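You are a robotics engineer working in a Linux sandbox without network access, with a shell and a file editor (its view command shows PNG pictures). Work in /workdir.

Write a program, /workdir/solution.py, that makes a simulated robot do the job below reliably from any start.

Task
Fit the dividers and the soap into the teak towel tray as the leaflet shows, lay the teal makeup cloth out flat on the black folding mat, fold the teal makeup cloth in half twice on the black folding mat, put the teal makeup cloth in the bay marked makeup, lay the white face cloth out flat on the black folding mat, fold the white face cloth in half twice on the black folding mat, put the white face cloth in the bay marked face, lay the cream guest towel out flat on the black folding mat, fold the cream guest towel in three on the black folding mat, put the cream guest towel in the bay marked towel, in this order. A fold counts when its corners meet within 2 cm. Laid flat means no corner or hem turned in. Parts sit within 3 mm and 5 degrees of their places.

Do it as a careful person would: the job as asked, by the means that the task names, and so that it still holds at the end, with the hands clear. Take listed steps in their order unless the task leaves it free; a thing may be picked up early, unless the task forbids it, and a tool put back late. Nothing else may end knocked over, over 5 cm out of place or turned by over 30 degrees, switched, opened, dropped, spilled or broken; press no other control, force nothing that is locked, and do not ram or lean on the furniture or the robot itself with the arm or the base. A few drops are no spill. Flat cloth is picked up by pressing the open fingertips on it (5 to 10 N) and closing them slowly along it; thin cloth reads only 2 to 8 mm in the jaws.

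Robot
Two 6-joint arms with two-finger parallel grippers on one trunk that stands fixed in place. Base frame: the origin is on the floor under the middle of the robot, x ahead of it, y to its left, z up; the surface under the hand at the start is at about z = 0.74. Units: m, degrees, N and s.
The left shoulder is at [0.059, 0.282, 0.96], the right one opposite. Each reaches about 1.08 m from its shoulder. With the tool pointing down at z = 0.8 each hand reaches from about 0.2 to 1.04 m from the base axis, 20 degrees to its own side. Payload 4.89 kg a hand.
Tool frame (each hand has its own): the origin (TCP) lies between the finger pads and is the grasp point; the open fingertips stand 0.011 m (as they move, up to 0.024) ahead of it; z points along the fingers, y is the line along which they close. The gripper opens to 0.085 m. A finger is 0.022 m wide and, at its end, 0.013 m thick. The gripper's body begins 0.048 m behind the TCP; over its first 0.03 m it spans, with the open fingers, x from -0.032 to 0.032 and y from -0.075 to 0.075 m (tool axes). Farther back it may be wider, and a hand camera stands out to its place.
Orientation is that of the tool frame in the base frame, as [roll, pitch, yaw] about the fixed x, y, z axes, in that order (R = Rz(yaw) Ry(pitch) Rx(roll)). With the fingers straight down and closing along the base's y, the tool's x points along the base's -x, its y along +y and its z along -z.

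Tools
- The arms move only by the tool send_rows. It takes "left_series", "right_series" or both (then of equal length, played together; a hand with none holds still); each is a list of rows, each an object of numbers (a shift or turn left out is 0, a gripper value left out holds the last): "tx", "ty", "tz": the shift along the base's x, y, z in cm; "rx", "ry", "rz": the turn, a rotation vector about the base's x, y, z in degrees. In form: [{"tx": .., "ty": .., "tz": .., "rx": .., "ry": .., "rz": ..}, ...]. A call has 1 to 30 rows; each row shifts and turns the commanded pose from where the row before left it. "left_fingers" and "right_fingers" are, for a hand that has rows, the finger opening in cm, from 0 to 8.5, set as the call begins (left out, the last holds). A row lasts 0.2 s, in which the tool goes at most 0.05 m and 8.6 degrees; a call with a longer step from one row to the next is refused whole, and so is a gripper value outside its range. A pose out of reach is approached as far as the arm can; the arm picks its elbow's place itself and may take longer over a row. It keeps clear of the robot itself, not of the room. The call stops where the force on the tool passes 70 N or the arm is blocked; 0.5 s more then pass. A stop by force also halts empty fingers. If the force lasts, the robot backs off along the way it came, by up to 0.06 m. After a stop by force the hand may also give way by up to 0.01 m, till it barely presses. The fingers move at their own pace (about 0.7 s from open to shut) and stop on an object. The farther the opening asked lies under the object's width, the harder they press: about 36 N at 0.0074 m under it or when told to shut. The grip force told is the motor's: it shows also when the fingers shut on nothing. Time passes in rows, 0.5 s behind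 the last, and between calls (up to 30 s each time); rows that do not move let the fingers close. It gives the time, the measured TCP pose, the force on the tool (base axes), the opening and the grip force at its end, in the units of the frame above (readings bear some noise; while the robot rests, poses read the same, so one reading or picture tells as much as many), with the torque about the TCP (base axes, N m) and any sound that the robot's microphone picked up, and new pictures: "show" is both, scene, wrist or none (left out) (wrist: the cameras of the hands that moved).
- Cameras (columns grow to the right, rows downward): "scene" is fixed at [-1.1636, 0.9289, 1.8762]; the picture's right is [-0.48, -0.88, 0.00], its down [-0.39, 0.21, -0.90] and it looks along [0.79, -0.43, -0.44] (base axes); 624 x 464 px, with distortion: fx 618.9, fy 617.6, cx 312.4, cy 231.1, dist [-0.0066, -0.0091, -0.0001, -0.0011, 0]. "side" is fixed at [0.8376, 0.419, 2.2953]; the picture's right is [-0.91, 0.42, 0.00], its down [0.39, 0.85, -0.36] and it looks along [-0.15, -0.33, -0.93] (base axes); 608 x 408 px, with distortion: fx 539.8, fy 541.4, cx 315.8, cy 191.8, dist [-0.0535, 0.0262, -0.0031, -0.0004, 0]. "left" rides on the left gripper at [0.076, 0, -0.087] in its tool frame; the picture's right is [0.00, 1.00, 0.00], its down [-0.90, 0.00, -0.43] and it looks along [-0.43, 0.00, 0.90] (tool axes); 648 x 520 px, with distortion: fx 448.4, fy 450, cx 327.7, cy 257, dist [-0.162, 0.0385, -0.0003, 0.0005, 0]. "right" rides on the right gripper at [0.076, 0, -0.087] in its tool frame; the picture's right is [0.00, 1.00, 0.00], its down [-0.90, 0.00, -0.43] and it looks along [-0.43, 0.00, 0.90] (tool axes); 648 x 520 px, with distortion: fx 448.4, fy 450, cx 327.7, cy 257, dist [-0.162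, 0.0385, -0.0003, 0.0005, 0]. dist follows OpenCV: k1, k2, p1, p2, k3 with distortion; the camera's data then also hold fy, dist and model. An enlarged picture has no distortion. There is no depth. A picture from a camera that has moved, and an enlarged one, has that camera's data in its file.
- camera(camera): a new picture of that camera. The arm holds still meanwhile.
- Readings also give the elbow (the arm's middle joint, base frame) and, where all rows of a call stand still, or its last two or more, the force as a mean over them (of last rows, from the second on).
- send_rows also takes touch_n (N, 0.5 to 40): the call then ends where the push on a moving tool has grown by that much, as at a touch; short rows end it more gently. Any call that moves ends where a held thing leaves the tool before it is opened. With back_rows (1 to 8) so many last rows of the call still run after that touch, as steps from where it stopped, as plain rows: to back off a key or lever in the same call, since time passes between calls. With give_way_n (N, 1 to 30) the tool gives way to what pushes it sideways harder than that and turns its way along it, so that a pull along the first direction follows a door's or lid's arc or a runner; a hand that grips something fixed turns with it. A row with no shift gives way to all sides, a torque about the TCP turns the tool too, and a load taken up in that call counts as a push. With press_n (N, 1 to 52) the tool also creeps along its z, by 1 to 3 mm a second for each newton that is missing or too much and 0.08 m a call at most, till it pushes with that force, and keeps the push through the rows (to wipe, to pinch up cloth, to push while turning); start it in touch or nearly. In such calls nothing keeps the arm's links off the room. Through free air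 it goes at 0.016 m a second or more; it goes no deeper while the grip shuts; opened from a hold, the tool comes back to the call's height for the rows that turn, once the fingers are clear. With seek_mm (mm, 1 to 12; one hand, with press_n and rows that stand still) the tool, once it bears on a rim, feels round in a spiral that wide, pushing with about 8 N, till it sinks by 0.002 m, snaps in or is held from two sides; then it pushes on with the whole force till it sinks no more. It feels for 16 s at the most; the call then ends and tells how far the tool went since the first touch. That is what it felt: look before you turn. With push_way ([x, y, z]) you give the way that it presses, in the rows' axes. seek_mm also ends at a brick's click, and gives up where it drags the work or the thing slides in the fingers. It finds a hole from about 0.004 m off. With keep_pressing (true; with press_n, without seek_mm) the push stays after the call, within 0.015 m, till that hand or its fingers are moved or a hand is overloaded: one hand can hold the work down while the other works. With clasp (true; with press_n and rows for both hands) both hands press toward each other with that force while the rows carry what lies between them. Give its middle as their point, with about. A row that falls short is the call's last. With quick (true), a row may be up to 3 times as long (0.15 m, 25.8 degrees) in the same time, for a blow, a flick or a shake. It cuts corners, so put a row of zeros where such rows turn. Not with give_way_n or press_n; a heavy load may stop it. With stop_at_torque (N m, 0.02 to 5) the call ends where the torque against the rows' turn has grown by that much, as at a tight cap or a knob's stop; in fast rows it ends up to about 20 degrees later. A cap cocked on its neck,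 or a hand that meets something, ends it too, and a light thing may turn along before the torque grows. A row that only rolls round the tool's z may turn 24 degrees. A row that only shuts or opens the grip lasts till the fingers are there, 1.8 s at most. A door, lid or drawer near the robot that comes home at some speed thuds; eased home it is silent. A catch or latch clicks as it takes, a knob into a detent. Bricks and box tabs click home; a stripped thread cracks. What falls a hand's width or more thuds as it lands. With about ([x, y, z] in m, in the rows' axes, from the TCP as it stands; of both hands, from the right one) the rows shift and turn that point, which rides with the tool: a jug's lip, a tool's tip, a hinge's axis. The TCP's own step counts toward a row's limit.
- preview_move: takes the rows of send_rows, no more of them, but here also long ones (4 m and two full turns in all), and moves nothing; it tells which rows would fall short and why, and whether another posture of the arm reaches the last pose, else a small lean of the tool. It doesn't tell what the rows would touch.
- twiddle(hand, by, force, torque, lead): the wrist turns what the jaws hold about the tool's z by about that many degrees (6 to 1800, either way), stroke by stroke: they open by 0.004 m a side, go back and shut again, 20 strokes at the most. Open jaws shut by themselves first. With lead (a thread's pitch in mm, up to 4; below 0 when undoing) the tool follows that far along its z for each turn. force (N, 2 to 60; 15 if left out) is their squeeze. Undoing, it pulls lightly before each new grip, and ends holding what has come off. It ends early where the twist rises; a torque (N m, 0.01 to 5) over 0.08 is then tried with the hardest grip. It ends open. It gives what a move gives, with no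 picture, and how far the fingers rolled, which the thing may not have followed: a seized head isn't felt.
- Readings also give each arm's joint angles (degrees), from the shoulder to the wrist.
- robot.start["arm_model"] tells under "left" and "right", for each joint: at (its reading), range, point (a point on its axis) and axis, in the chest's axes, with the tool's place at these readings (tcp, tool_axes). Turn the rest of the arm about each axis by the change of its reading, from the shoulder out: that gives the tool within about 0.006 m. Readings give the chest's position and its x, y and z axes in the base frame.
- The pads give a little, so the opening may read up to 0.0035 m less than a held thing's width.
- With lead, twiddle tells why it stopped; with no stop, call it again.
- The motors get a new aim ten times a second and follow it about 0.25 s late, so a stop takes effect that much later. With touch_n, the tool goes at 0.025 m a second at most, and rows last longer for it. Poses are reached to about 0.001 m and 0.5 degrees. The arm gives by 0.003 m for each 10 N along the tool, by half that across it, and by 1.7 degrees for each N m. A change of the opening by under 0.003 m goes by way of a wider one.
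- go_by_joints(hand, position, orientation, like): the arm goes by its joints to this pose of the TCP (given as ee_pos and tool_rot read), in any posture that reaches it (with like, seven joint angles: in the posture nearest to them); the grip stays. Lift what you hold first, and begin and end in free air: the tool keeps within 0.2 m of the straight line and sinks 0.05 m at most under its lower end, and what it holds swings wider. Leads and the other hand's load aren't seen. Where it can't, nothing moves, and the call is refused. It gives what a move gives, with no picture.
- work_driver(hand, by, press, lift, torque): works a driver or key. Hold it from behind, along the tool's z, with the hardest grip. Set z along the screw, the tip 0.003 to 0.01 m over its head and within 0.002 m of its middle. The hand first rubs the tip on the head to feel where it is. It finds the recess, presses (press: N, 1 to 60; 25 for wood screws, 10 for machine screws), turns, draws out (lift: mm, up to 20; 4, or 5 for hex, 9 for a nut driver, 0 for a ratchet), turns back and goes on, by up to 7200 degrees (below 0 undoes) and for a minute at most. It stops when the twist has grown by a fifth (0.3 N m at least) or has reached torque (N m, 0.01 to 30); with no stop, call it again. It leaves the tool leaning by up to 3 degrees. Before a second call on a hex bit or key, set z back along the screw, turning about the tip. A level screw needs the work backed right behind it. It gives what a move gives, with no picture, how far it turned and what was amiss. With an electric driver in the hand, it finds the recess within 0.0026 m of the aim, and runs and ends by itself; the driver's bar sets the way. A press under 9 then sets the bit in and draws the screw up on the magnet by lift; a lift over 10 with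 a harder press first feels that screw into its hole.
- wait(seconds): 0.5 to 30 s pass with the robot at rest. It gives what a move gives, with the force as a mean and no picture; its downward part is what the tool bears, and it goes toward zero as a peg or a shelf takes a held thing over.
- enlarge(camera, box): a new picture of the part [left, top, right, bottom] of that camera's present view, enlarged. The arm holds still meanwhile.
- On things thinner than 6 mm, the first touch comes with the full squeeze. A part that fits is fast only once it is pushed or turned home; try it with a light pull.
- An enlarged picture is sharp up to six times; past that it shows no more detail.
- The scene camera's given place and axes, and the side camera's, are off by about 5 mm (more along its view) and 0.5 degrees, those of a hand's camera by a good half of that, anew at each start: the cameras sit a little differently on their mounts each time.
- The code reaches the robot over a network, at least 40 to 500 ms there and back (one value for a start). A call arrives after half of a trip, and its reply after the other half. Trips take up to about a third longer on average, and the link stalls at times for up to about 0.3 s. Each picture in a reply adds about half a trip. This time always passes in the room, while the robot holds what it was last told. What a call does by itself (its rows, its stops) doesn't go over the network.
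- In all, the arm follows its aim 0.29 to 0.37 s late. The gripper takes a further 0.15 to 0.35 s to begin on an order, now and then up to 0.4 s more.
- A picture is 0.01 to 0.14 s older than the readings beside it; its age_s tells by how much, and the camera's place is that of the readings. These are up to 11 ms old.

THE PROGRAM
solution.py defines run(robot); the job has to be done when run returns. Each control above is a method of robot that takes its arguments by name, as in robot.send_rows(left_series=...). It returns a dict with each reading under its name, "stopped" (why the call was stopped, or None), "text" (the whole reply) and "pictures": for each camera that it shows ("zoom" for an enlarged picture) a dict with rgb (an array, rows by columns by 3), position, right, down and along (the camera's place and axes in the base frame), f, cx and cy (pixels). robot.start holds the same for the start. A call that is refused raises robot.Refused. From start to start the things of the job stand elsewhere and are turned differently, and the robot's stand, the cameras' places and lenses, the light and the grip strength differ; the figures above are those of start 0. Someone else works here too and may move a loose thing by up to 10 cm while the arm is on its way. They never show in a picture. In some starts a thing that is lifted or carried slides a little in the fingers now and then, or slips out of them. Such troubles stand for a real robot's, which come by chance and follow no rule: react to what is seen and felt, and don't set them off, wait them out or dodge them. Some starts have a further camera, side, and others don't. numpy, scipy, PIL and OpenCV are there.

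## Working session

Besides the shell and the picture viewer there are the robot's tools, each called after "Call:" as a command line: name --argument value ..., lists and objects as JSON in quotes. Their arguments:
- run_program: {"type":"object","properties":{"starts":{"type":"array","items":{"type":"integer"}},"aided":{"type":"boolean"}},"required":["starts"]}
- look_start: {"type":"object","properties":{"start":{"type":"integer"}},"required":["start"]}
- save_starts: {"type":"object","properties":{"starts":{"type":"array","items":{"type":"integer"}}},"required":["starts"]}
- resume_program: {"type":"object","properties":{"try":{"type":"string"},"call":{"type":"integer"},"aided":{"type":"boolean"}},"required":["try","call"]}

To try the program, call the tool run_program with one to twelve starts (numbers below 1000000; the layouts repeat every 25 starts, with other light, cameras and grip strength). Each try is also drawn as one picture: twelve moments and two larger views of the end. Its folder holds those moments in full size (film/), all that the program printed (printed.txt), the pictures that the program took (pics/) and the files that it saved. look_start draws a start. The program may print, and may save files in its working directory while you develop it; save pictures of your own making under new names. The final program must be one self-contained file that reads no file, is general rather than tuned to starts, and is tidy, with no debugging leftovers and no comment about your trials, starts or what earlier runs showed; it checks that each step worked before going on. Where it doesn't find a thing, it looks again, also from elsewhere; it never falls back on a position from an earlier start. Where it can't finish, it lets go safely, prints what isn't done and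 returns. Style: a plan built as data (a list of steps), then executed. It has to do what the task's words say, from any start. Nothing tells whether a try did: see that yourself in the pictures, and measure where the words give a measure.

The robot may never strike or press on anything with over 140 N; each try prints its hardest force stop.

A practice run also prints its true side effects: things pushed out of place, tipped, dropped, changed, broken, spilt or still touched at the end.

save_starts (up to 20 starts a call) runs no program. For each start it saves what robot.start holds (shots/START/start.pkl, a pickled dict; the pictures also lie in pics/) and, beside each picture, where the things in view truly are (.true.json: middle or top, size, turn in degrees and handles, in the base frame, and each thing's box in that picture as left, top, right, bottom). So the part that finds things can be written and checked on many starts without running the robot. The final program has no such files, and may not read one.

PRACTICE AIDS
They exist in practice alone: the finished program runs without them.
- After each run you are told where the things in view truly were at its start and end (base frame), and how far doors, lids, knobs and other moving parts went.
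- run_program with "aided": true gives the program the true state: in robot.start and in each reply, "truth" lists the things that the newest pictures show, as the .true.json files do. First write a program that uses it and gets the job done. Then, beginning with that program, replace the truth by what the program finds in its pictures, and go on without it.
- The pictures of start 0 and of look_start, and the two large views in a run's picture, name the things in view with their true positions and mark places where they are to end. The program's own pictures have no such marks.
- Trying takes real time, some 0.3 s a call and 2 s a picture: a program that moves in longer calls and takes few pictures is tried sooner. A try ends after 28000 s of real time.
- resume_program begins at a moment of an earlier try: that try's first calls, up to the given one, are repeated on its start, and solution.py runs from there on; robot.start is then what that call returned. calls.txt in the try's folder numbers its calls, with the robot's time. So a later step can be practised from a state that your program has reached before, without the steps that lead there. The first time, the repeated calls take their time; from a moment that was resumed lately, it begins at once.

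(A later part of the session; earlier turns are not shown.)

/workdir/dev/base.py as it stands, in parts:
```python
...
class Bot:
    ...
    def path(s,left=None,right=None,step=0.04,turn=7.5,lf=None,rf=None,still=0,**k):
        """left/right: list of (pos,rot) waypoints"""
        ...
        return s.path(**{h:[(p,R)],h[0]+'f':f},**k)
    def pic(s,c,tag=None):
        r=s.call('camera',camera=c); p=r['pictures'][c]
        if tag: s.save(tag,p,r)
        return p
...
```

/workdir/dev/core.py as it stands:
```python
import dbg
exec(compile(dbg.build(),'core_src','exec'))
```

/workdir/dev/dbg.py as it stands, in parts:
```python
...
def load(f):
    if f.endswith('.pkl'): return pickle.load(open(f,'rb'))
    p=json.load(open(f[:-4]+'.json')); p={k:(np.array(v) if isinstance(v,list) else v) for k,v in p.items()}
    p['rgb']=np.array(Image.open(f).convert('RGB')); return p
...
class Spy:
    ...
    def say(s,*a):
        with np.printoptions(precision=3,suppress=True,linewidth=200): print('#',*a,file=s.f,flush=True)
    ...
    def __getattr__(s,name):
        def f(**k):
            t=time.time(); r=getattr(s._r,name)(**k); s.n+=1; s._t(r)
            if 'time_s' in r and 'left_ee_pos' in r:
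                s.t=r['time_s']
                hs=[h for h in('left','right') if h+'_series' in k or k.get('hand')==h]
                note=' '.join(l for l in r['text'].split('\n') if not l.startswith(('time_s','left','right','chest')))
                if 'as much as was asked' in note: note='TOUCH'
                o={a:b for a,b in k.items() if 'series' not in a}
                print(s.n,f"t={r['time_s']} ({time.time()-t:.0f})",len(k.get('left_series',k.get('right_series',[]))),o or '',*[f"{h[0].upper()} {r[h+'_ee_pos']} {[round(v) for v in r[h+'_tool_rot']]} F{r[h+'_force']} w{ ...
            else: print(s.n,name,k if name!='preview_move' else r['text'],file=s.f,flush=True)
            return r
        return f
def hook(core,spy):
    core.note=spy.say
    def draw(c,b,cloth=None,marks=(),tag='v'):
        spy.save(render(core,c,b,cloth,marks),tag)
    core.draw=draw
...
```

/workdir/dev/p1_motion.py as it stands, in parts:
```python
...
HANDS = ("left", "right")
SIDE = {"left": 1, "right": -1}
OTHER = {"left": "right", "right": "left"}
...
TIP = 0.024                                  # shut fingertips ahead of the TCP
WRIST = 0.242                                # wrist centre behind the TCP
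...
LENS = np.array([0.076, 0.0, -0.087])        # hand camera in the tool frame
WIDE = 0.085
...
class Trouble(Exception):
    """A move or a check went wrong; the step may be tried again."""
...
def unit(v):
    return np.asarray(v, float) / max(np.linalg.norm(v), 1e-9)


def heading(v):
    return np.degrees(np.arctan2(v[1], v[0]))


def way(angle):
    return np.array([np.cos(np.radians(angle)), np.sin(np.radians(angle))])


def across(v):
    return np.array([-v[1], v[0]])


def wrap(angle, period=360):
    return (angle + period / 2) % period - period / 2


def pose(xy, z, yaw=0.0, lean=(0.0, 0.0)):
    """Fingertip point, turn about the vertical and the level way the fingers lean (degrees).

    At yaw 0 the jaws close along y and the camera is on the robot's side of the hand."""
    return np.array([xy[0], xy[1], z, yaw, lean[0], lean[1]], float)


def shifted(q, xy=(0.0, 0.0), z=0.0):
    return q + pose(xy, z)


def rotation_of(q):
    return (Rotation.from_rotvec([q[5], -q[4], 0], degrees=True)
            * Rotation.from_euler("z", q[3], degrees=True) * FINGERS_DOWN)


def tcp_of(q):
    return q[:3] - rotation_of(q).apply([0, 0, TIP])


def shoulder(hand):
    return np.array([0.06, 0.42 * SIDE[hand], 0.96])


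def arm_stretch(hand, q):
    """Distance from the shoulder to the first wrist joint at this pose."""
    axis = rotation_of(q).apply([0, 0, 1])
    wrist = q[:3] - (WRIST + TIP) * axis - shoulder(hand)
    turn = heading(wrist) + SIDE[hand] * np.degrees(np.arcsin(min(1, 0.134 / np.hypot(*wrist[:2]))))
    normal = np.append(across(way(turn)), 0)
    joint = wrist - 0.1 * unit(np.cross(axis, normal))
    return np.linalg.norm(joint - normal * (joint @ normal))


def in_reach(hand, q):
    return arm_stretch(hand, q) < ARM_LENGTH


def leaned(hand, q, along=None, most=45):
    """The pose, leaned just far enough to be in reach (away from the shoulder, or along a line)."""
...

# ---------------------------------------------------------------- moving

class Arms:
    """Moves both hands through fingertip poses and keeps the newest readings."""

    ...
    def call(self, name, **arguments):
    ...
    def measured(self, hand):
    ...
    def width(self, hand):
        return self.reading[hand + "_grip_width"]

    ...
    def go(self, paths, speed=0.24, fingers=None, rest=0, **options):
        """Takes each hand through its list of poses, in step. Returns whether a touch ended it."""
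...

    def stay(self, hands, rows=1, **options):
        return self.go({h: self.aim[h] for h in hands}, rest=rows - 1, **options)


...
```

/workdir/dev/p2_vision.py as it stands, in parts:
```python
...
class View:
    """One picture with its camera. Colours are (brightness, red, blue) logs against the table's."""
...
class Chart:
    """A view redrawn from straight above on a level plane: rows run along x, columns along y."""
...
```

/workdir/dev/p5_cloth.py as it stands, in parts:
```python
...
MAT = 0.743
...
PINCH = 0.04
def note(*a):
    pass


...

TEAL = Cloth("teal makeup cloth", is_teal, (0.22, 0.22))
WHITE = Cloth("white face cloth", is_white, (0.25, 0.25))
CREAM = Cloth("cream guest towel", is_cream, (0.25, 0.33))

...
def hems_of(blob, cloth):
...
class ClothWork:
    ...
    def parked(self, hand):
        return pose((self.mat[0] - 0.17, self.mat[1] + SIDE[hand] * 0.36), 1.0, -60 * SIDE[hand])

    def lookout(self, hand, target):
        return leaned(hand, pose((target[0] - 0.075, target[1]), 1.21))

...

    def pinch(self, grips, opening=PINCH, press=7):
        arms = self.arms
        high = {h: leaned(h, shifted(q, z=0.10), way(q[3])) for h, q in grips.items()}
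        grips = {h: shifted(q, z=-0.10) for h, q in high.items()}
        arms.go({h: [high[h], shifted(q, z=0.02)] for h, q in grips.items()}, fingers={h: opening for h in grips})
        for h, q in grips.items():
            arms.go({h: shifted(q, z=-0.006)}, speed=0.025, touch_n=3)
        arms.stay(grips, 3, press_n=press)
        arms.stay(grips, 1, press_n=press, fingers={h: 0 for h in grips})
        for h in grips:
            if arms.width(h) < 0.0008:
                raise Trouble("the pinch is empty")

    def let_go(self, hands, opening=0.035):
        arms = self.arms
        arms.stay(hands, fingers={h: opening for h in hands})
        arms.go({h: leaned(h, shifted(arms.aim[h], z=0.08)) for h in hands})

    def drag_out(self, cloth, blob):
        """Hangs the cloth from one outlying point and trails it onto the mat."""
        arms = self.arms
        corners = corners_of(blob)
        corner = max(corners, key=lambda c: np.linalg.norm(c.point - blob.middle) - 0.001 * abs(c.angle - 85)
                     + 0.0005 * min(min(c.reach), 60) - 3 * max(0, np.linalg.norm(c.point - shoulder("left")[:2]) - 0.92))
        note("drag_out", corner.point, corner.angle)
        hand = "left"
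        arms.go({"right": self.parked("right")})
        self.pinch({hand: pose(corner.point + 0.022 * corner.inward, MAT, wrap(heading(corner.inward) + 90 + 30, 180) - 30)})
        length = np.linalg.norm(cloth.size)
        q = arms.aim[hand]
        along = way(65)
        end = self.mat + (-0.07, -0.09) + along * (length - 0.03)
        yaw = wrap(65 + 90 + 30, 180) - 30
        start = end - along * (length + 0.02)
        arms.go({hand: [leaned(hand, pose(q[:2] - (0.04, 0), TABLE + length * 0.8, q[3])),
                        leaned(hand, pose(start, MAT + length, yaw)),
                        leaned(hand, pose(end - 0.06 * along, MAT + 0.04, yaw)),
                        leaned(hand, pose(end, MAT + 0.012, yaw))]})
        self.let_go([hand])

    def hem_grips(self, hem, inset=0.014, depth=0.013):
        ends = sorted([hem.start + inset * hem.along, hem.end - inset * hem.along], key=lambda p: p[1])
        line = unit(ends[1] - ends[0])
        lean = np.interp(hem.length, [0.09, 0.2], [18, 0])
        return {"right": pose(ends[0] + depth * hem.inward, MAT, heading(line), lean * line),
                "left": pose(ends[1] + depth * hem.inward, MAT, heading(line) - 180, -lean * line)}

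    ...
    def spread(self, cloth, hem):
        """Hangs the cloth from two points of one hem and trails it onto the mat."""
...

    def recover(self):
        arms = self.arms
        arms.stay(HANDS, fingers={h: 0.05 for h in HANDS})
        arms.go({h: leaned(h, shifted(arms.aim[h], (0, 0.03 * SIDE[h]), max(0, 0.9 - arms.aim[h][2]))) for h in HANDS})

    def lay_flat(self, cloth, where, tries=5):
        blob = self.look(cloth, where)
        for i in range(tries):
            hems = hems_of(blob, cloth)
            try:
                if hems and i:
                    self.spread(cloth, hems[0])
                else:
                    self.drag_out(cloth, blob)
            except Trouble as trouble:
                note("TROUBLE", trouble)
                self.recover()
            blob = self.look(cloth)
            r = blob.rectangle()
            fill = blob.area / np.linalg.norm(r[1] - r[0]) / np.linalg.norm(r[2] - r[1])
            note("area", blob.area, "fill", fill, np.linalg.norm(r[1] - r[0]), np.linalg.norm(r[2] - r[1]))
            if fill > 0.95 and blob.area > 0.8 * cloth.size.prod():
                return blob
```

View /workdir/v/a.png

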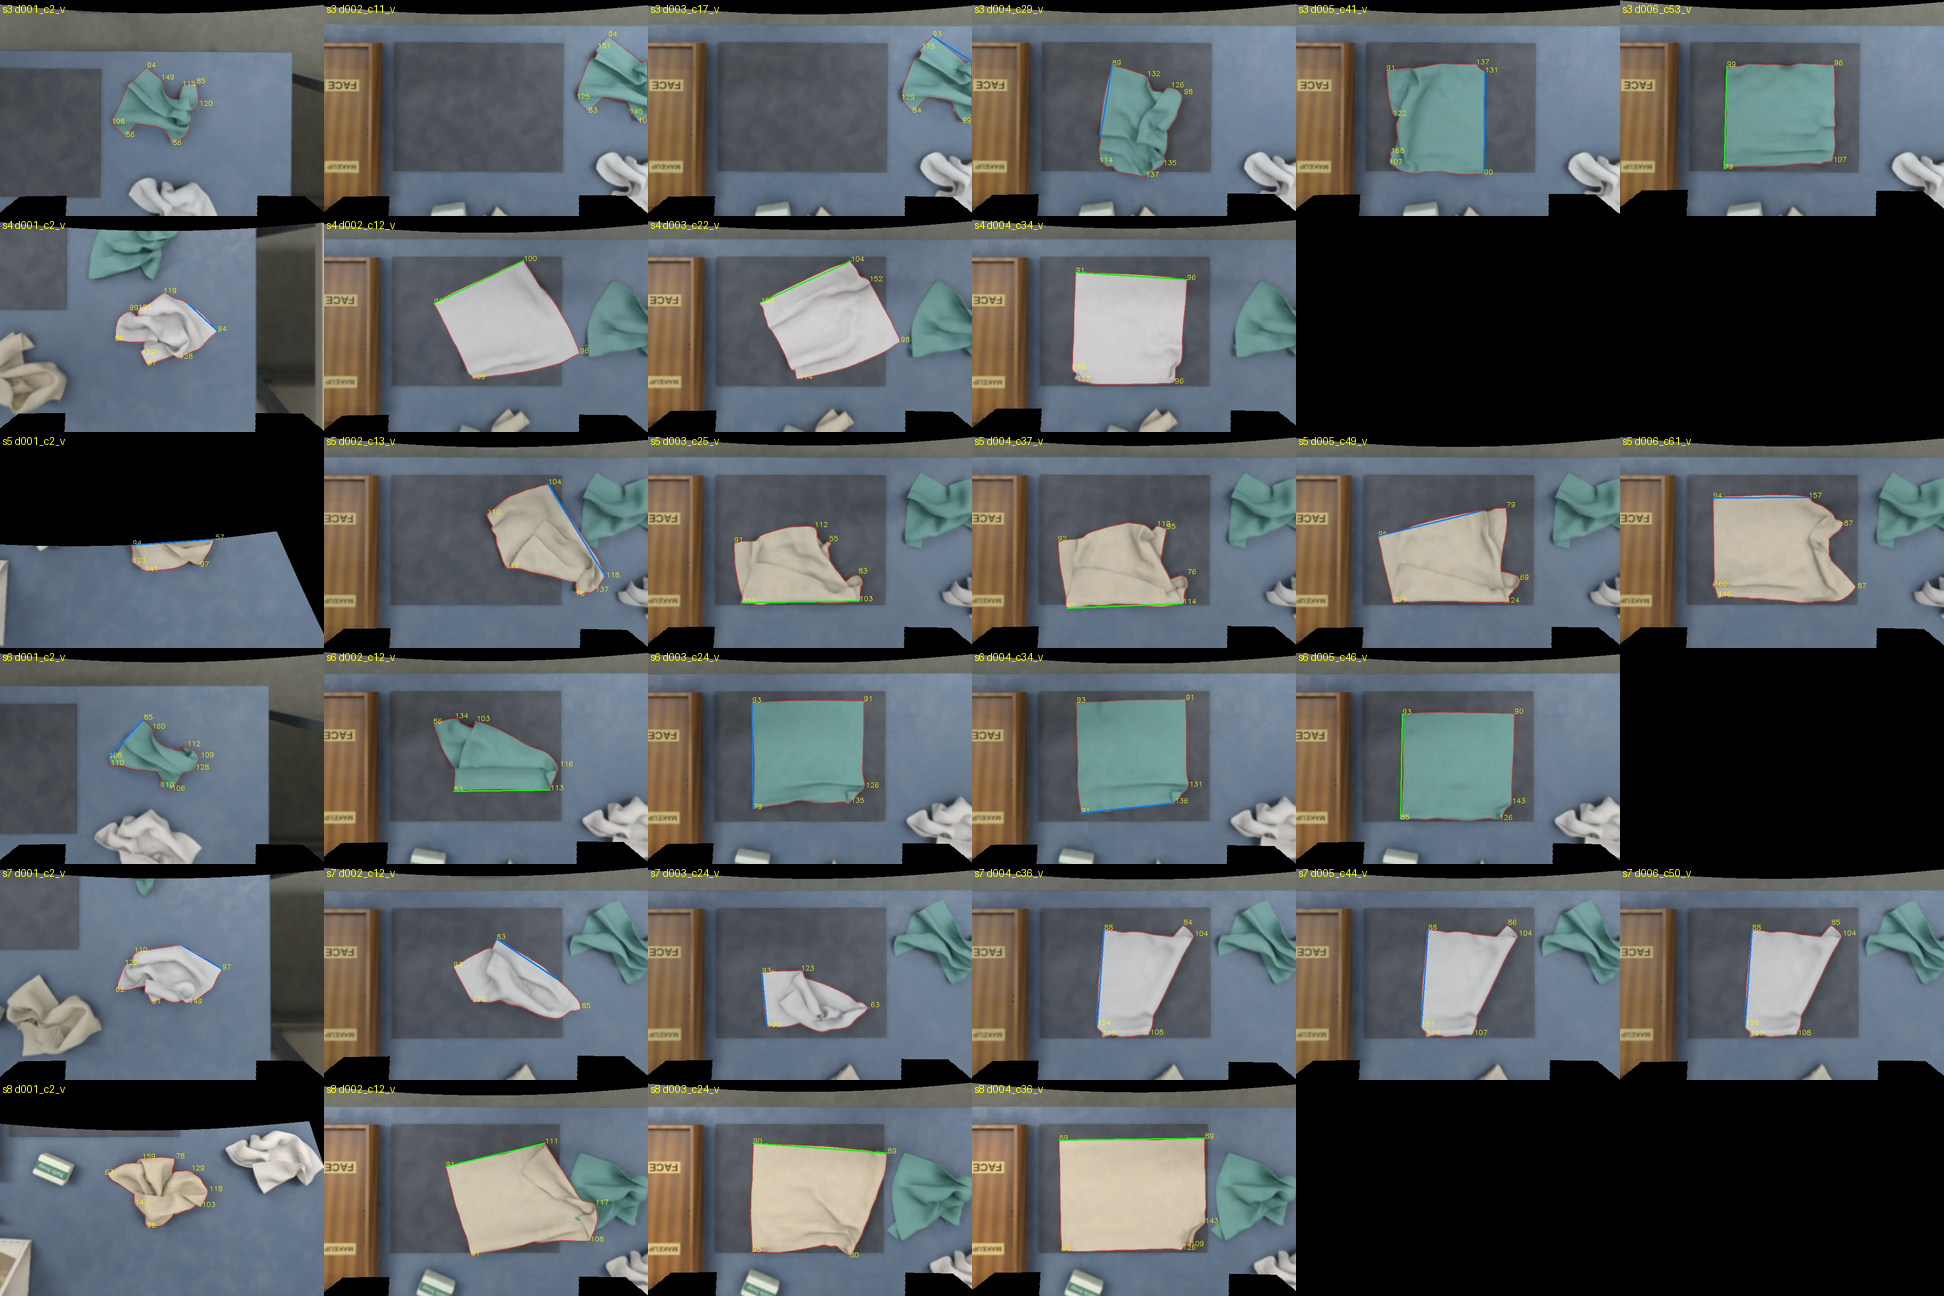

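```bash
cd /workdir; sed -n '1,36p' runs/007_start4/log.txt | cut -c1-260; grep -B1 'TROUBLE an arm' runs/007_start7/log.txt runs/007_start3/log.txt | cut -c1-600; for d in runs/007*; do grep -o '^[0-9]* t=[0-9.]* ([0-9]*)' $d/log.txt | tr -d '()' | awk '{s+=$3; t=$2} END{print t,s}'; done
```

```text
1 t=2.5 (4) 8 {'left_fingers': 8.5, 'right_fingers': 8.5} L [0.7515,0.3336,1.234] [-180,0,-180] F[-1.0,-0.1,-0.2] w0.0854 g0.1 R [0.4763,-0.4296,1.0241] [-180,0,-120] F[-0.3,0.5,0.4] w0.085 g0.0 head pan, tilt: [-8.2, 46.9]
2 camera {'camera': 'left'}
# drag_out [0.863 0.229] 88.99839870109868
3 t=4.5 (2) 1  R [0.4758,-0.4298,1.0242] [-180,0,-120] F[0.3,0.7,-0.2] w0.085 g0.0 head pan, tilt: [-8.1, 46.9]
4 t=7.7 (5) 11 {'left_fingers': 4.0} L [0.8486,0.2465,0.7852] [-180,0,-142] F[0.7,0.0,-0.1] w0.0402 g0.1 head pan, tilt: [-8.2, 46.9]
5 t=10.0 (9) 6 {'touch_n': 3} L [0.8496,0.2467,0.7641] [180,0,-142] F[-0.4,0.0,0.6] w0.0402 g0.3 TOUCH
6 t=11.6 (5) 3 {'press_n': 7} L [0.8498,0.2466,0.7637] [180,0,-142] F[-1.4,0.1,7.3] w0.0402 g1.5 head pan, tilt: [-8.1, 46.9]
7 t=13.6 (8) 1 {'left_fingers': 0, 'press_n': 7} L [0.85,0.2473,0.7654] [180,0,-142] F[1.2,2.1,8.2] w0.0018 g38.7 head pan, tilt: [-8.1, 46.9]
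8 t=20.4 (39) 29  L [0.7108,0.1304,0.7741] [-180,0,155] F[-0.3,-0.9,0.3] w0.0018 g39.2 head pan, tilt: [-8.1, 46.9]
9 t=21.9 (7) 1 {'left_fingers': 3.5} L [0.711,0.1308,0.7741] [-180,0,155] F[0.7,0.8,0.4] w0.0347 g0.0 head pan, tilt: [-8.1, 46.9]
10 t=23.3 (6) 2  L [0.7089,0.1302,0.8562] [-180,0,155] F[-0.7,-0.1,-0.6] w0.0347 g0.2 head pan, tilt: [-8.1, 46.9]
11 t=26.6 (9) 10 {'left_fingers': 8.5, 'right_fingers': 8.5} L [0.4749,0.2878,1.0195] [180,0,120] F[0.0,0.5,0.7] w0.0852 g0.0 R [0.572,-0.0509,1.2338] [-180,0,-180] F[0.3,-0.1,0.2] w0.085 g0.0 head pan, tilt: [-8.2, 46.9]
12 camera {'camera': 'right'}
# area 0.053138 fill 0.8748427342231012 0.24735116856669542 0.24556204913346139
# spread [0.504 0.033] [ 0.599 -0.166] 0.22053421709206308 True
13 t=31.5 (9) 15  L [0.4862,0.0962,0.9632] [-180,0,116] F[0.3,-0.1,0.6] w0.0852 g0.2 R [0.6399,-0.2215,0.9672] [-180,0,-64] F[0.4,-0.1,-0.5] w0.085 g0.0 head pan, tilt: [-8.2, 46.9]
14 t=33.5 (4) 5 {'right_fingers': 4.0, 'left_fingers': 4.0} L [0.522,0.0236,0.7804] [-180,0,116] F[0.0,0.6,-0.4] w0.0393 g0.0 R [0.6032,-0.1496,0.7863] [-180,0,-64] F[-0.3,-0.1,0.6] w0.0404 g0.1 head pan, tilt: [-8.1, 46.9]
15 t=35.7 (13) 6 {'touch_n': 3} R [0.6049,-0.1486,0.767] [-180,0,-64] F[-1.3,-0.9,1.9] w0.0404 g0.0 TOUCH
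16 t=37.6 (8) 6 {'touch_n': 3} L [0.5227,0.0237,0.7679] [-180,0,116] F[-0.2,0.7,1.9] w0.0393 g0.1 TOUCH
17 t=39.2 (10) 3 {'press_n': 7} L [0.523,0.0238,0.7675] [180,0,116] F[-0.8,1.1,5.2] w0.0399 g0.4 R [0.6059,-0.1484,0.7663] [-179,0,-64] F[0.1,0.5,7.0] w0.0407 g0.6 head pan, tilt: [-8.1, 46.9]
18 t=41.2 (15) 1 {'right_fingers': 0, 'left_fingers': 0, 'press_n': 7} L [0.5235,0.0228,0.7706] [180,0,116] F[1.2,-0.4,8.4] w0.006 g39.0 R [0.6067,-0.1483,0.7685] [-180,0,-64] F[3.5,2.4,8.1] w0.0 g24.1 head pan, tilt: [-8.1, 46.9]
# TROUBLE the pinch is empty
19 t=44.0 (15) 1 {'left_fingers': 5.0, 'right_fingers': 5.0} L [0.5237,0.0231,0.7717] [-180,0,116] F[-0.7,0.7,0.3] w0.0496 g0.1 R [0.6065,-0.1484,0.7689] [-180,0,-64] F[-0.1,-0.1,1.0] w0.0496 g0.0 head pan, tilt: [-8.1, 46.9]
20 t=45.8 (4) 4  L [0.5231,0.0534,0.9205] [-180,0,116] F[0.2,0.6,-0.2] w0.0496 g0.0 R [0.6048,-0.1801,0.9202] [-180,0,-64] F[-0.1,-0.3,-0.7] w0.0496 g0.1 head pan, tilt: [-8.1, 46.9]
21 t=49.8 (6) 15 {'left_fingers': 8.5, 'right_fingers': 8.5} L [0.4735,0.291,1.0207] [-180,0,120] F[-0.1,0.0,0.3] w0.0851 g0.1 R [0.5685,-0.05,1.2304] [180,0,180] F[-0.3,0.7,-1.2] w0.0853 g0.0 head pan, tilt: [-8.1, 46.9]
22 camera {'camera': 'right'}
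# area 0.051195 fill 0.915131812419528 0.22158480633480057 0.2524665911666908
# spread [0.505 0.04 ] [ 0.597 -0.16 ] 0.2207003882717557 True
23 t=54.6 (7) 15  L [0.4882,0.106,0.964] [-180,0,114] F[-0.6,0.2,-0.3] w0.0851 g0.0 R [0.6358,-0.2139,0.9639] [180,0,-65] F[1.1,-0.2,0.6] w0.0853 g0.1 head pan, tilt: [-8.1, 46.9]
24 t=56.5 (5) 5 {'right_fingers': 4.0, 'left_fingers': 4.0} L [0.5212,0.0345,0.7827] [-180,0,115] F[0.6,0.3,0.4] w0.04 g0.0 R [0.6033,-0.1434,0.7852] [180,0,-65] F[-0.2,0.1,-0.4] w0.0402 g0.0 head pan, tilt: [-8.1, 46.9]
25 t=58.6 (7) 6 {'touch_n': 3} R [0.6023,-0.1422,0.7671] [180,0,-65] F[-0.4,-0.9,1.6] w0.0402 g0.0 TOUCH
26 t=60.6 (9) 6 {'touch_n': 3} L [0.5212,0.0337,0.7678] [180,0,115] F[0.0,0.9,1.3] w0.04 g0.1 TOUCH
27 t=62.2 (9) 3 {'press_n': 7} L [0.5216,0.0338,0.7673] [180,0,115] F[-0.9,1.0,6.0] w0.04 g0.8 R [0.6028,-0.142,0.7666] [-180,0,-65] F[-0.9,0.0,8.4] w0.0403 g1.4 head pan, tilt: [-8.1, 46.9]
28 t=64.2 (9) 1 {'right_fingers': 0, 'left_fingers': 0, 'press_n': 7} L [0.5234,0.0342,0.7692] [180,0,115] F[4.1,0.2,6.3] w0.003 g39.0 R [0.6042,-0.1412,0.7685] [-180,0,-65] F[3.5,2.6,7.3] w0.0024 g38.8 head pan, tilt: [-8.1, 46.9]
29 t=67.8 (22) 13  L [0.4633,0.0253,1.0336] [-180,0,90] F[0.1,-0.3,-0.7] w0.003 g38.9 R [0.4635,-0.166,1.0334] [179,0,-90] F[1.0,-0.5,-0.9] w0.0024 g39.5 head pan, tilt: [-8.1, 46.9]
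30 t=71.4 (29) 13  L [0.7534,0.0268,0.7738] [-180,0,90] F[-3.5,0.9,3.6] w0.0033 g38.7 R [0.7533,-0.1661,0.7724] [179,0,-90] F[0.1,0.4,-0.1] w0.0024 g38.6 head pan, tilt: [-8.1, 46.9]
runs/007_start7/log.txt-40 t=100.8 (4) 6 {'touch_n': 3} L [0.4636,-0.0551,0.785] [180,0,176] F[0.2,-0.4,0.3] w0.0402 g0.0 
runs/007_start7/log.txt:# TROUBLE an arm fell short of its aim
--
runs/007_start7/log.txt-46 t=115.9 (4) 5 {'right_fingers': 4.0, 'left_fingers': 4.0} L [0.4624,-0.0561,0.8716] [-180,0,176] F[-0.7,0.1,-0.5] w0.0405 g0.0 R [0.6484,-0.0693,0.8778] [-180,0,-4] F[0.0,-0.4,0.3] w0.0399 g0.0 
runs/007_start7/log.txt:# TROUBLE an arm fell short of its aim
--
runs/007_start3/log.txt-13 t=28.4 (4) 7 {'right_fingers': 4.0, 'left_fingers': 4.0} L [0.4795,0.3966,0.889] [-180,13,-180] F[-0.2,-0.1,0.9] w0.0399 g0.0 R [0.6195,0.3936,0.8977] [-169,-26,-3] F[-0.4,-0.3,-1.2] w0.0401 g0.0 head pan, tilt: [-1.4, 48.8]
runs/007_start3/log.txt:# TROUBLE an arm fell short of its aim
t=127.5 489
t=78.5 303
t=136.0 631
t=116.2 424
t=122.9 442
t=86.5 423
```

```bash
cd /workdir
python3 - <<'E'
s=open('dev/p1_motion.py').read()
a=s.index('def arm_stretch'); b=s.index('def in_reach')
s=s[:a]+'''def wrist_of(hand, q):
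    """Wrist centre, second and first wrist joint, and the shoulder joint in the forearm's plane."""
    axis = rotation_of(q).apply([0, 0, 1])
    wrist = q[:3] - (WRIST + TIP) * axis
    out = (wrist - shoulder(hand))[:2]
    turn = heading(out) + SIDE[hand] * np.degrees(np.arcsin(min(1, 0.134 / np.linalg.norm(out))))
    normal = np.append(across(way(turn)), 0)
    second = wrist - 0.1 * unit(np.cross(axis, normal))
    return wrist, second, second + 0.134 * SIDE[hand] * normal, shoulder(hand)


def arm_stretch(hand, q):
    first, root = wrist_of(hand, q)[2:]
    return np.linalg.norm(first - root)


def arm_spheres(hand, q):
    """Rows of (x, y, z, radius) that roughly fill the hand, its camera, the wrist and the forearm."""
    wrist, second, first, root = wrist_of(hand, q)
    half = (first - root) / 2
    up = unit(np.cross(half, np.cross([0, 0, 1], half)))
    elbow = root + half + up * np.sqrt(max(0, 0.41 ** 2 - half @ half))
    x, y, z = rotation_of(q).as_matrix().T
    body = q[:3] - 0.09 * z
    links = [(q[:3] - 0.01 * z, body, 0.016), (body - 0.04 * y, body + 0.04 * y, 0.03), (body, wrist - 0.02 * z, 0.042),
             (body, tcp_of(q) + LENS[0] * x + LENS[2] * z, 0.028), (wrist, second, 0.055), (second, first, 0.055),
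             (first, elbow, 0.05)]
    return np.vstack([np.c_[np.linspace(a, b, 7), np.full(7, radius)] for a, b, radius in links])


def arm_gap(poses):
    """The room left between the two arms."""
    a, b = (arm_spheres(h, poses[h]) for h in HANDS)
    return (np.linalg.norm(a[:, None, :3] - b[None, :, :3], axis=2) - a[:, None, 3] - b[None, :, 3]).min()


'''+s[b:]
open('dev/p1_motion.py','w').write(s)
E
python3 - <<'E'
import sys; sys.path.insert(0,'dev')
from core import *
import re,glob
def q_of(p,r):
    a=Arms.__new__(Arms); a.reading={'x_ee_pos':p,'x_tool_rot':r}; a.aim={'x':np.zeros(6)}; return a.measured('x')
out=[]
for f in glob.glob('runs/007*/log.txt'):
    cur={}; L=open(f).read().split('\n')
    for i,l in enumerate(L):
        m=re.findall(r'([LR]) (\[[^\]]*\]) (\[[^\]]*\])',l)
        for h,p,r in m: cur[{'L':'left','R':'right'}[h]]=q_of(eval(p),eval(r))
        if m and len(cur)==2: out.append((round(arm_gap(cur),3),[round(arm_stretch(h,cur[h]),3) for h in HANDS],f[5:15],l[:3],'SHORT' if 'fell short' in L[i+1] else ''))
for o in sorted(out)[:14]: print(o)
print([o for o in out if o[-1]])
E
```

```text
(np.float64(-0.012), [np.float64(0.282), np.float64(0.803)], '007_start3', '13 ', 'SHORT')
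(np.float64(-0.012), [np.float64(0.282), np.float64(0.803)], '007_start3', '14 ', '')
(np.float64(-0.007), [np.float64(0.513), np.float64(0.578)], '007_start7', '38 ', '')
(np.float64(-0.007), [np.float64(0.531), np.float64(0.594)], '007_start7', '46 ', 'SHORT')
(np.float64(-0.007), [np.float64(0.531), np.float64(0.594)], '007_start7', '47 ', '')
(np.float64(-0.005), [np.float64(0.513), np.float64(0.575)], '007_start7', '39 ', '')
(np.float64(-0.005), [np.float64(0.513), np.float64(0.575)], '007_start7', '40 ', 'SHORT')
(np.float64(-0.005), [np.float64(0.513), np.float64(0.575)], '007_start7', '41 ', '')
(np.float64(0.005), [np.float64(0.478), np.float64(0.625)], '007_start3', '32 ', '')
(np.float64(0.006), [np.float64(0.476), np.float64(0.625)], '007_start3', '33 ', '')
(np.float64(0.006), [np.float64(0.478), np.float64(0.627)], '007_start3', '31 ', '')
(np.float64(0.009), [np.float64(0.458), np.float64(0.735)], '007_start3', '47 ', '')
(np.float64(0.009), [np.float64(0.472), np.float64(0.625)], '007_start3', '34 ', '')
(np.float64(0.01), [np.float64(0.472), np.float64(0.624)], '007_start3', '35 ', '')
[(np.float64(-0.012), [np.float64(0.282), np.float64(0.803)], '007_start3', '13 ', 'SHORT'), (np.float64(-0.005), [np.float64(0.513), np.float64(0.575)], '007_start7', '40 ', 'SHORT'), (np.float64(-0.007), [np.float64(0.531), np.float64(0.594)], '007_start7', '46 ', 'SHORT')]
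```

```bash
cd /workdir; python3 - <<'E'
s=open('dev/p1_motion.py').read()
s=s.replace('''

# ---------------------------------------------------------------- moving
''','''

def paired(poses, lines=None, above=0.0):
    """Both poses, leaned as little as will keep them in reach and clear of each other.

    Each hand leans along its line only. The poses stay good that far above. None if no lean will do."""
    apart = unit(poses["left"][:2] - poses["right"][:2])
    choices = {}
    for h, q in poses.items():
        ways = [lines[h]] if lines else [apart, unit(q[:2] - shoulder(h)[:2])]
        tried = [(abs(t), q + pose((0, 0), 0, 0, t * w)) for w in ways for t in range(-32, 33, 4)]
        choices[h] = [c for c in tried if in_reach(h, c[1]) and in_reach(h, shifted(c[1], z=above))]
    pairs = sorted(((a * a + b * b, {"left": p, "right": q}) for a, p in choices["left"] for b, q in choices["right"]),
                   key=lambda pair: pair[0])
    return next((both for _, both in pairs[:150] if arm_gap(both) > 0.02), None)


# ---------------------------------------------------------------- moving
''')
s=s.replace('''    def stay(self''','''    def travel(self, goals, **options):
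        """A free move by the first route on which the arms keep clear of each other."""
        now, end = dict(self.aim), {**self.aim, **goals}
        wide = [{h: shifted(q[h], (-0.04, 0.13 * SIDE[h])) for h in HANDS} for q in (now, end)]
        routes = [[end], [{**now, "left": end["left"]}, end], [{**now, "right": end["right"]}, end],
                  [wide[1], end], [*wide, end]]

        def room(route):
            return min(arm_gap({h: a[h] + t * (b[h] - a[h]) for h in HANDS})
                       for a, b in zip([now] + route, route) for t in np.linspace(0.1, 1, 8))

        route = next((r for r in routes if room(r) > 0.015), None) or max(routes, key=room)
        self.go({h: [stop[h] for stop in route] for h in HANDS}, **options)

    def stay(self''')
open('dev/p1_motion.py','w').write(s)

s=open('dev/p5_cloth.py').read()
s=s.replace('(0.22, 0.22)','(0.25, 0.25)').replace('(0.25, 0.33)','(0.25, 0.325)')
a=s.index('    def lookout'); b=s.index('    def pinch')
s=s[:a]+'''    def lookout(self, hand, target, distance=0.60):
        """A pose from which the clear part of the hand's picture is centred on the target."""
        for pitch in range(0, 40, 2):
            out = unit(np.asarray(target) - shoulder(hand)[:2] + (0.4, 0))
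            q = pose((0, 0), 0, 0, pitch * out)
            turn = rotation_of(q)
            lens = np.append(target, TABLE) - distance * turn.apply([-0.25, 0, 0.968])
            q[:3] = lens - turn.apply(LENS - (0, 0, TIP))
            if in_reach(hand, q):
                break
        return q

    def look(self, cloth, target=None):
        target = self.mat + (0, 0.02) if target is None else target
        for _ in range(3):
            hand = "left" if target[1] > -0.02 else "right"
            self.arms.travel({hand: self.lookout(hand, target), OTHER[hand]: self.parked(OTHER[hand])}, fingers={h: WIDE for h in HANDS})
            view = View(self.arms.call("camera", camera=hand)["pictures"][hand])
            chart = Chart(view, target, (0.24, 0.36), MAT + 0.002)
            room = (chart.xy[..., 1] > self.mat[1] - 0.21) & (chart.xy[..., 0] > self.mat[0] - 0.19)
            blobs = chart.blobs(cloth.colour(chart) & room, 0.004)
            blob = min(blobs, key=lambda b: np.linalg.norm(b.middle - target), default=None)
            draw(chart, blob, cloth)
            if blob.whole:
                break
            target = blob.middle
        return blob

'''+s[b:]
a=s.index('    def pinch'); b=s.index('    def let_go')
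s=s[:a]+'''    def pinch(self, grips, opening=PINCH, press=7):
        arms = self.arms
        arms.travel({h: shifted(q, z=0.07) for h, q in grips.items()}, fingers={h: opening for h in grips})
        arms.go({h: shifted(q, z=0.012) for h, q in grips.items()})
        for h, q in grips.items():
            arms.go({h: shifted(q, z=-0.006)}, speed=0.025, touch_n=3)
        arms.stay(grips, 2, press_n=press)
        arms.stay(grips, 1, press_n=press, fingers={h: 0 for h in grips})
        note("pinched", [arms.width(h) for h in grips])
        for h in grips:
            if arms.width(h) < 0.0005:
                raise Trouble("the pinch is empty")

'''+s[b:]
s=s.replace('''        self.pinch({hand: pose(corner.point + 0.022 * corner.inward, MAT, wrap(heading(corner.inward) + 90 + 30, 180) - 30)})
''','''        q = pose(corner.point + 0.028 * corner.inward, MAT + 0.07, wrap(heading(corner.inward) + 30, 180) - 30)
        self.pinch({hand: shifted(leaned(hand, q, way(q[3])), z=-0.07)}, 0.035)
''').replace('yaw = wrap(65 + 90 + 30, 180) - 30','yaw = wrap(heading(-along) + q[3] - heading(corner.inward) + 30) - 30')
s=s.replace('''        arms.go({"right": self.parked("right")})
''','''        arms.travel({"right": self.parked("right")})
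''')
a=s.index('    def hem_grips'); b=s.index('    def recover')
s=s[:a]+'''    def hem_grips(self, hem, V):
        ends = [(hem.start, hem.along), (hem.end, -hem.along)]
        best = None
        for (pr, ar), (pl, al) in sorted([ends, ends[::-1]], key=lambda e: e[0][0][1]):
            angle = wrap(heading(ar) - 90) + 90
            if not -25 < angle < 205:
                continue
            turn = V["turn"] * np.sign(across(ar) @ hem.inward)
            grips = {"right": pose(pr + V["inset"] * ar + V["depth"] * hem.inward, MAT, angle + turn),
                     "left": pose(pl + V["inset"] * al + V["depth"] * hem.inward, MAT, angle - 180 - turn)}
            grips = paired(grips, {h: way(q[3]) for h, q in grips.items()}, 0.07)
            if grips:
                return grips, angle, turn

    def pair(self, middle, z, span, angle=90, turn=0, lean=(0, 0)):
        both = {h: pose(middle + SIDE[h] * way(angle) * span / 2, z, angle - 90 - (90 + turn) * SIDE[h], lean) for h in HANDS}
        return paired(both) or {h: leaned(h, q) for h, q in both.items()}

    def spread(self, cloth, hem, V):
        """Hangs the cloth from two points of one hem and trails it onto the mat."""
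        arms = self.arms
        note("spread", hem.start, hem.end, hem.length, hem.whole, V)
        grips, angle, turn = self.hem_grips(hem, V)
        gap = grips["left"][:2] - grips["right"][:2]
        span = np.linalg.norm(gap) - V["w"] * abs(np.sin(np.radians(turn))) * 0.8
        middle = grips["right"][:2] + gap / 2
        self.pinch(grips, V["w"])
        drop = cloth.size[np.argmax(np.abs(cloth.size - hem.length))] if hem.whole else 0.9 * np.linalg.norm(cloth.size)
        end = self.mat + (min(drop / 2, 0.135) - 0.015, 0)
        start = end - (drop + 0.04, 0)
        stations = [self.pair(middle + 0.3 * drop * hem.inward, MAT + 0.7 * drop, span, angle, turn),
                    self.pair((middle + start) / 2, MAT + drop + 0.03, span, (angle + 90) / 2, turn),
                    self.pair(start, MAT + drop + 0.02, span, 90, turn)]
        arms.go({h: [s[h] for s in stations] for h in HANDS}, rest=3)
        rel = V["rel"]
        lean = (-35, 0) if rel == "lean" else (0, 0)
        stations = [self.pair(end - (0.07, 0), MAT + 0.04, span, 90, turn, lean),
                    self.pair(end - (0.02 * (rel == "slide"), 0), MAT + (0.025 if rel == "lean" else 0.008), span, 90, turn, lean)]
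        arms.go({h: [s[h] for s in stations] for h in HANDS}, speed=0.16, **({"show": "wrist"} if hem.whole else {}))
        if rel == "press":
            arms.stay(HANDS, 3, press_n=4)
            arms.go({h: shifted(arms.aim[h], (V["w"] / 2 * (turn == 0), 0)) for h in HANDS}, speed=0.04, press_n=3,
                    fingers={h: V["w"] + 0.004 for h in HANDS})
            arms.go({h: leaned(h, shifted(arms.aim[h], z=0.08)) for h in HANDS})
        elif rel == "slide":
            arms.stay(HANDS, fingers={h: 0.007 for h in HANDS})
            arms.go({h: shifted(arms.aim[h], (0.04, 0)) for h in HANDS}, speed=0.06)
            self.let_go(HANDS)
        else:
            self.let_go(HANDS)
        self.released = [s[:2] for s in stations[-1].values()]

'''+s[b:]
s=s[:s.index('    def lay_flat')]
open('dev/p5_cloth.py','w').write(s)
s=open('dev/dbg.py').read()
s=s.replace("'left','right','chest')","'left','right','chest','head')")
open('dev/dbg.py','w').write(s)
E
cat > solution.py <<'E'
import sys,os; sys.path.insert(0,'/workdir/dev')
import core,dbg,numpy as np
from core import *
def v(n,turn,w,inset,depth,rel): return dict(n=n,turn=turn,w=w,inset=inset,depth=depth,rel=rel)
VS=[v(0,0,.018,.014,.006,'plain'),v(1,0,.018,.014,.016,'plain'),v(2,0,.03,.014,.022,'press'),v(3,45,.02,.015,.015,'plain'),
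    v(4,45,.03,.02,.02,'press'),v(5,90,.02,.018,.010,'plain'),v(6,0,.03,.014,.010,'slide'),v(7,0,.022,.014,.010,'lean')]
def run(robot):
    spy=dbg.Spy(robot); dbg.hook(core,spy); T=spy.truth; st=int(os.getcwd().split('start')[-1])
    cloth=[TEAL,WHITE,CREAM][st%3]
    w=ClothWork(Arms(spy),np.array(T['black folding mat']['top'][:2])); w.released=[]
    blob=w.look(cloth,np.array(T[cloth.name]['centre'][:2])); k=st*3; out=False
    while spy.t<170:
        hems=[h for h in hems_of(blob,cloth) if not(w.released and min(h.start[0],h.end[0])>w.released[0][0]-0.05) and w.hem_grips(h,VS[0])]
        try:
            if hems and out:
                V=v(-1,0,.03,.014,.016,'plain')
                if hems[0].whole and w.hem_grips(hems[0],VS[k%8]): V=VS[k%8]; k+=1
                core.draw.__dict__['tag']=V['n']
                w.spread(cloth,hems[0],V); tag=f"V{V['n']}"
            else: w.drag_out(cloth,blob); out=True; w.released=[]; tag='drag'
        except Trouble as t:
            spy.say('TROUBLE',t); w.recover(); tag='fail'
        dbg.TAG[0]=tag
        blob=w.look(cloth)
E
python3 - <<'E'
s=open('/workdir/dev/dbg.py').read()
s=s.replace("def hook(core,spy):","TAG=['v']\ndef hook(core,spy):").replace("marks),tag)","marks),tag or TAG[0])").replace("tag='v'):","tag=None):")
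open('/workdir/dev/dbg.py','w').write(s)
E
cat > dev/fake.py <<'E'
"""kinematic stand-in to catch Python errors before a real try"""
import pickle,numpy as np,glob,dbg,json
from scipy.spatial.transform import Rotation as R
class Fake:
    class Refused(Exception): pass
    def __init__(s,st,pics=()):
        s.start=pickle.load(open(f'/workdir/shots/{st}/start.pkl','rb')); s.s={k:v for k,v in s.start.items() if k!='pictures'}
        s.start['truth']=[t for f in glob.glob(f'/workdir/shots/{st}/pics/*.true.json') for t in json.load(open(f))['things']]
        s.pics=list(pics); s.i=0; s.s['text']=''
    def send_rows(s,**k):
        for h in('left','right'):
            rows=k.get(h+'_series',[]); assert len(rows)<=30
            p=np.array(s.s[h+'_ee_pos']); Q=R.from_euler('xyz',s.s[h+'_tool_rot'],degrees=True)
            for r in rows:
                t=np.array([r['tx'],r['ty'],r['tz']])/100; w=np.array([r['rx'],r['ry'],r['rz']])
                assert np.linalg.norm(t)<=0.05*(3 if k.get('quick') else 1) and np.linalg.norm(w)<=8.6*(3 if k.get('quick') else 1),(t,w)
                p=p+t; Q=R.from_rotvec(w,degrees=True)*Q
            if h+'_fingers' in k: assert rows; s.s[h+'_grip_width']=max(k[h+'_fingers']/100,0.002)
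            s.s[h+'_ee_pos']=p.round(4).tolist(); s.s[h+'_tool_rot']=Q.as_euler('xyz',degrees=True).tolist()
        s.s['time_s']=round(s.s['time_s']+0.8+0.2*len(k.get('left_series',k.get('right_series'))),1)
        return dict(s.s,stopped='as much as was asked' if 'touch_n' in k else None)
    def camera(s,camera):
        p=dbg.load(s.pics[s.i%len(s.pics)]); s.i+=1
        return dict(pictures={camera:p},stopped=None,text='')
E
mkdir -p /tmp/t_start8 && cd /tmp/t_start8 && time python3 -c "
import sys; sys.path[:0]=['/workdir','/workdir/dev']
import solution,fake,glob
solution.run(fake.Fake(8,[f for f in sorted(glob.glob('/workdir/runs/007_start8/pics/*.png')) if '/000' not in f]))
"; grep '^#' log.txt | cut -c1-150
```

```text
# drag_out [ 0.822 -0.052] 63.18971288766273
# pinched [0.002]
# spread [0.495 0.08 ] [ 0.547 -0.14 ] 0.2262074818554093 True {'n': 0, 'turn': 0, 'w': 0.018, 'inset': 0.014, 'depth': 0.006, 'rel': 'plain'}
# pinched [0.002, 0.002]
# spread [0.517 0.122] [ 0.495 -0.177] 0.299125589447348 True {'n': 1, 'turn': 0, 'w': 0.018, 'inset': 0.014, 'depth': 0.016, 'rel': 'plain'}
# pinched [0.002, 0.002]
# spread [0.484 0.107] [ 0.488 -0.217] 0.3240847675472637 True {'n': 2, 'turn': 0, 'w': 0.03, 'inset': 0.014, 'depth': 0.022, 'rel': 'press'}
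# pinched [0.002, 0.002]
# spread [0.517 0.122] [ 0.495 -0.176] 0.29880609991476914 True {'n': 3, 'turn': 45, 'w': 0.02, 'inset': 0.015, 'depth': 0.015, 'rel': 'plain'}
# pinched [0.002, 0.002]
# spread [0.484 0.107] [ 0.488 -0.217] 0.3240847675472637 True {'n': 4, 'turn': 45, 'w': 0.03, 'inset': 0.02, 'depth': 0.02, 'rel': 'press'}
# pinched [0.002, 0.002]
# spread [0.517 0.122] [ 0.495 -0.176] 0.29880609991476914 True {'n': 5, 'turn': 90, 'w': 0.02, 'inset': 0.018, 'depth': 0.01, 'rel': 'plain'}
# pinched [0.002, 0.002]
real	0m5.608s
user	0m5.134s
sys	0m0.528s
```

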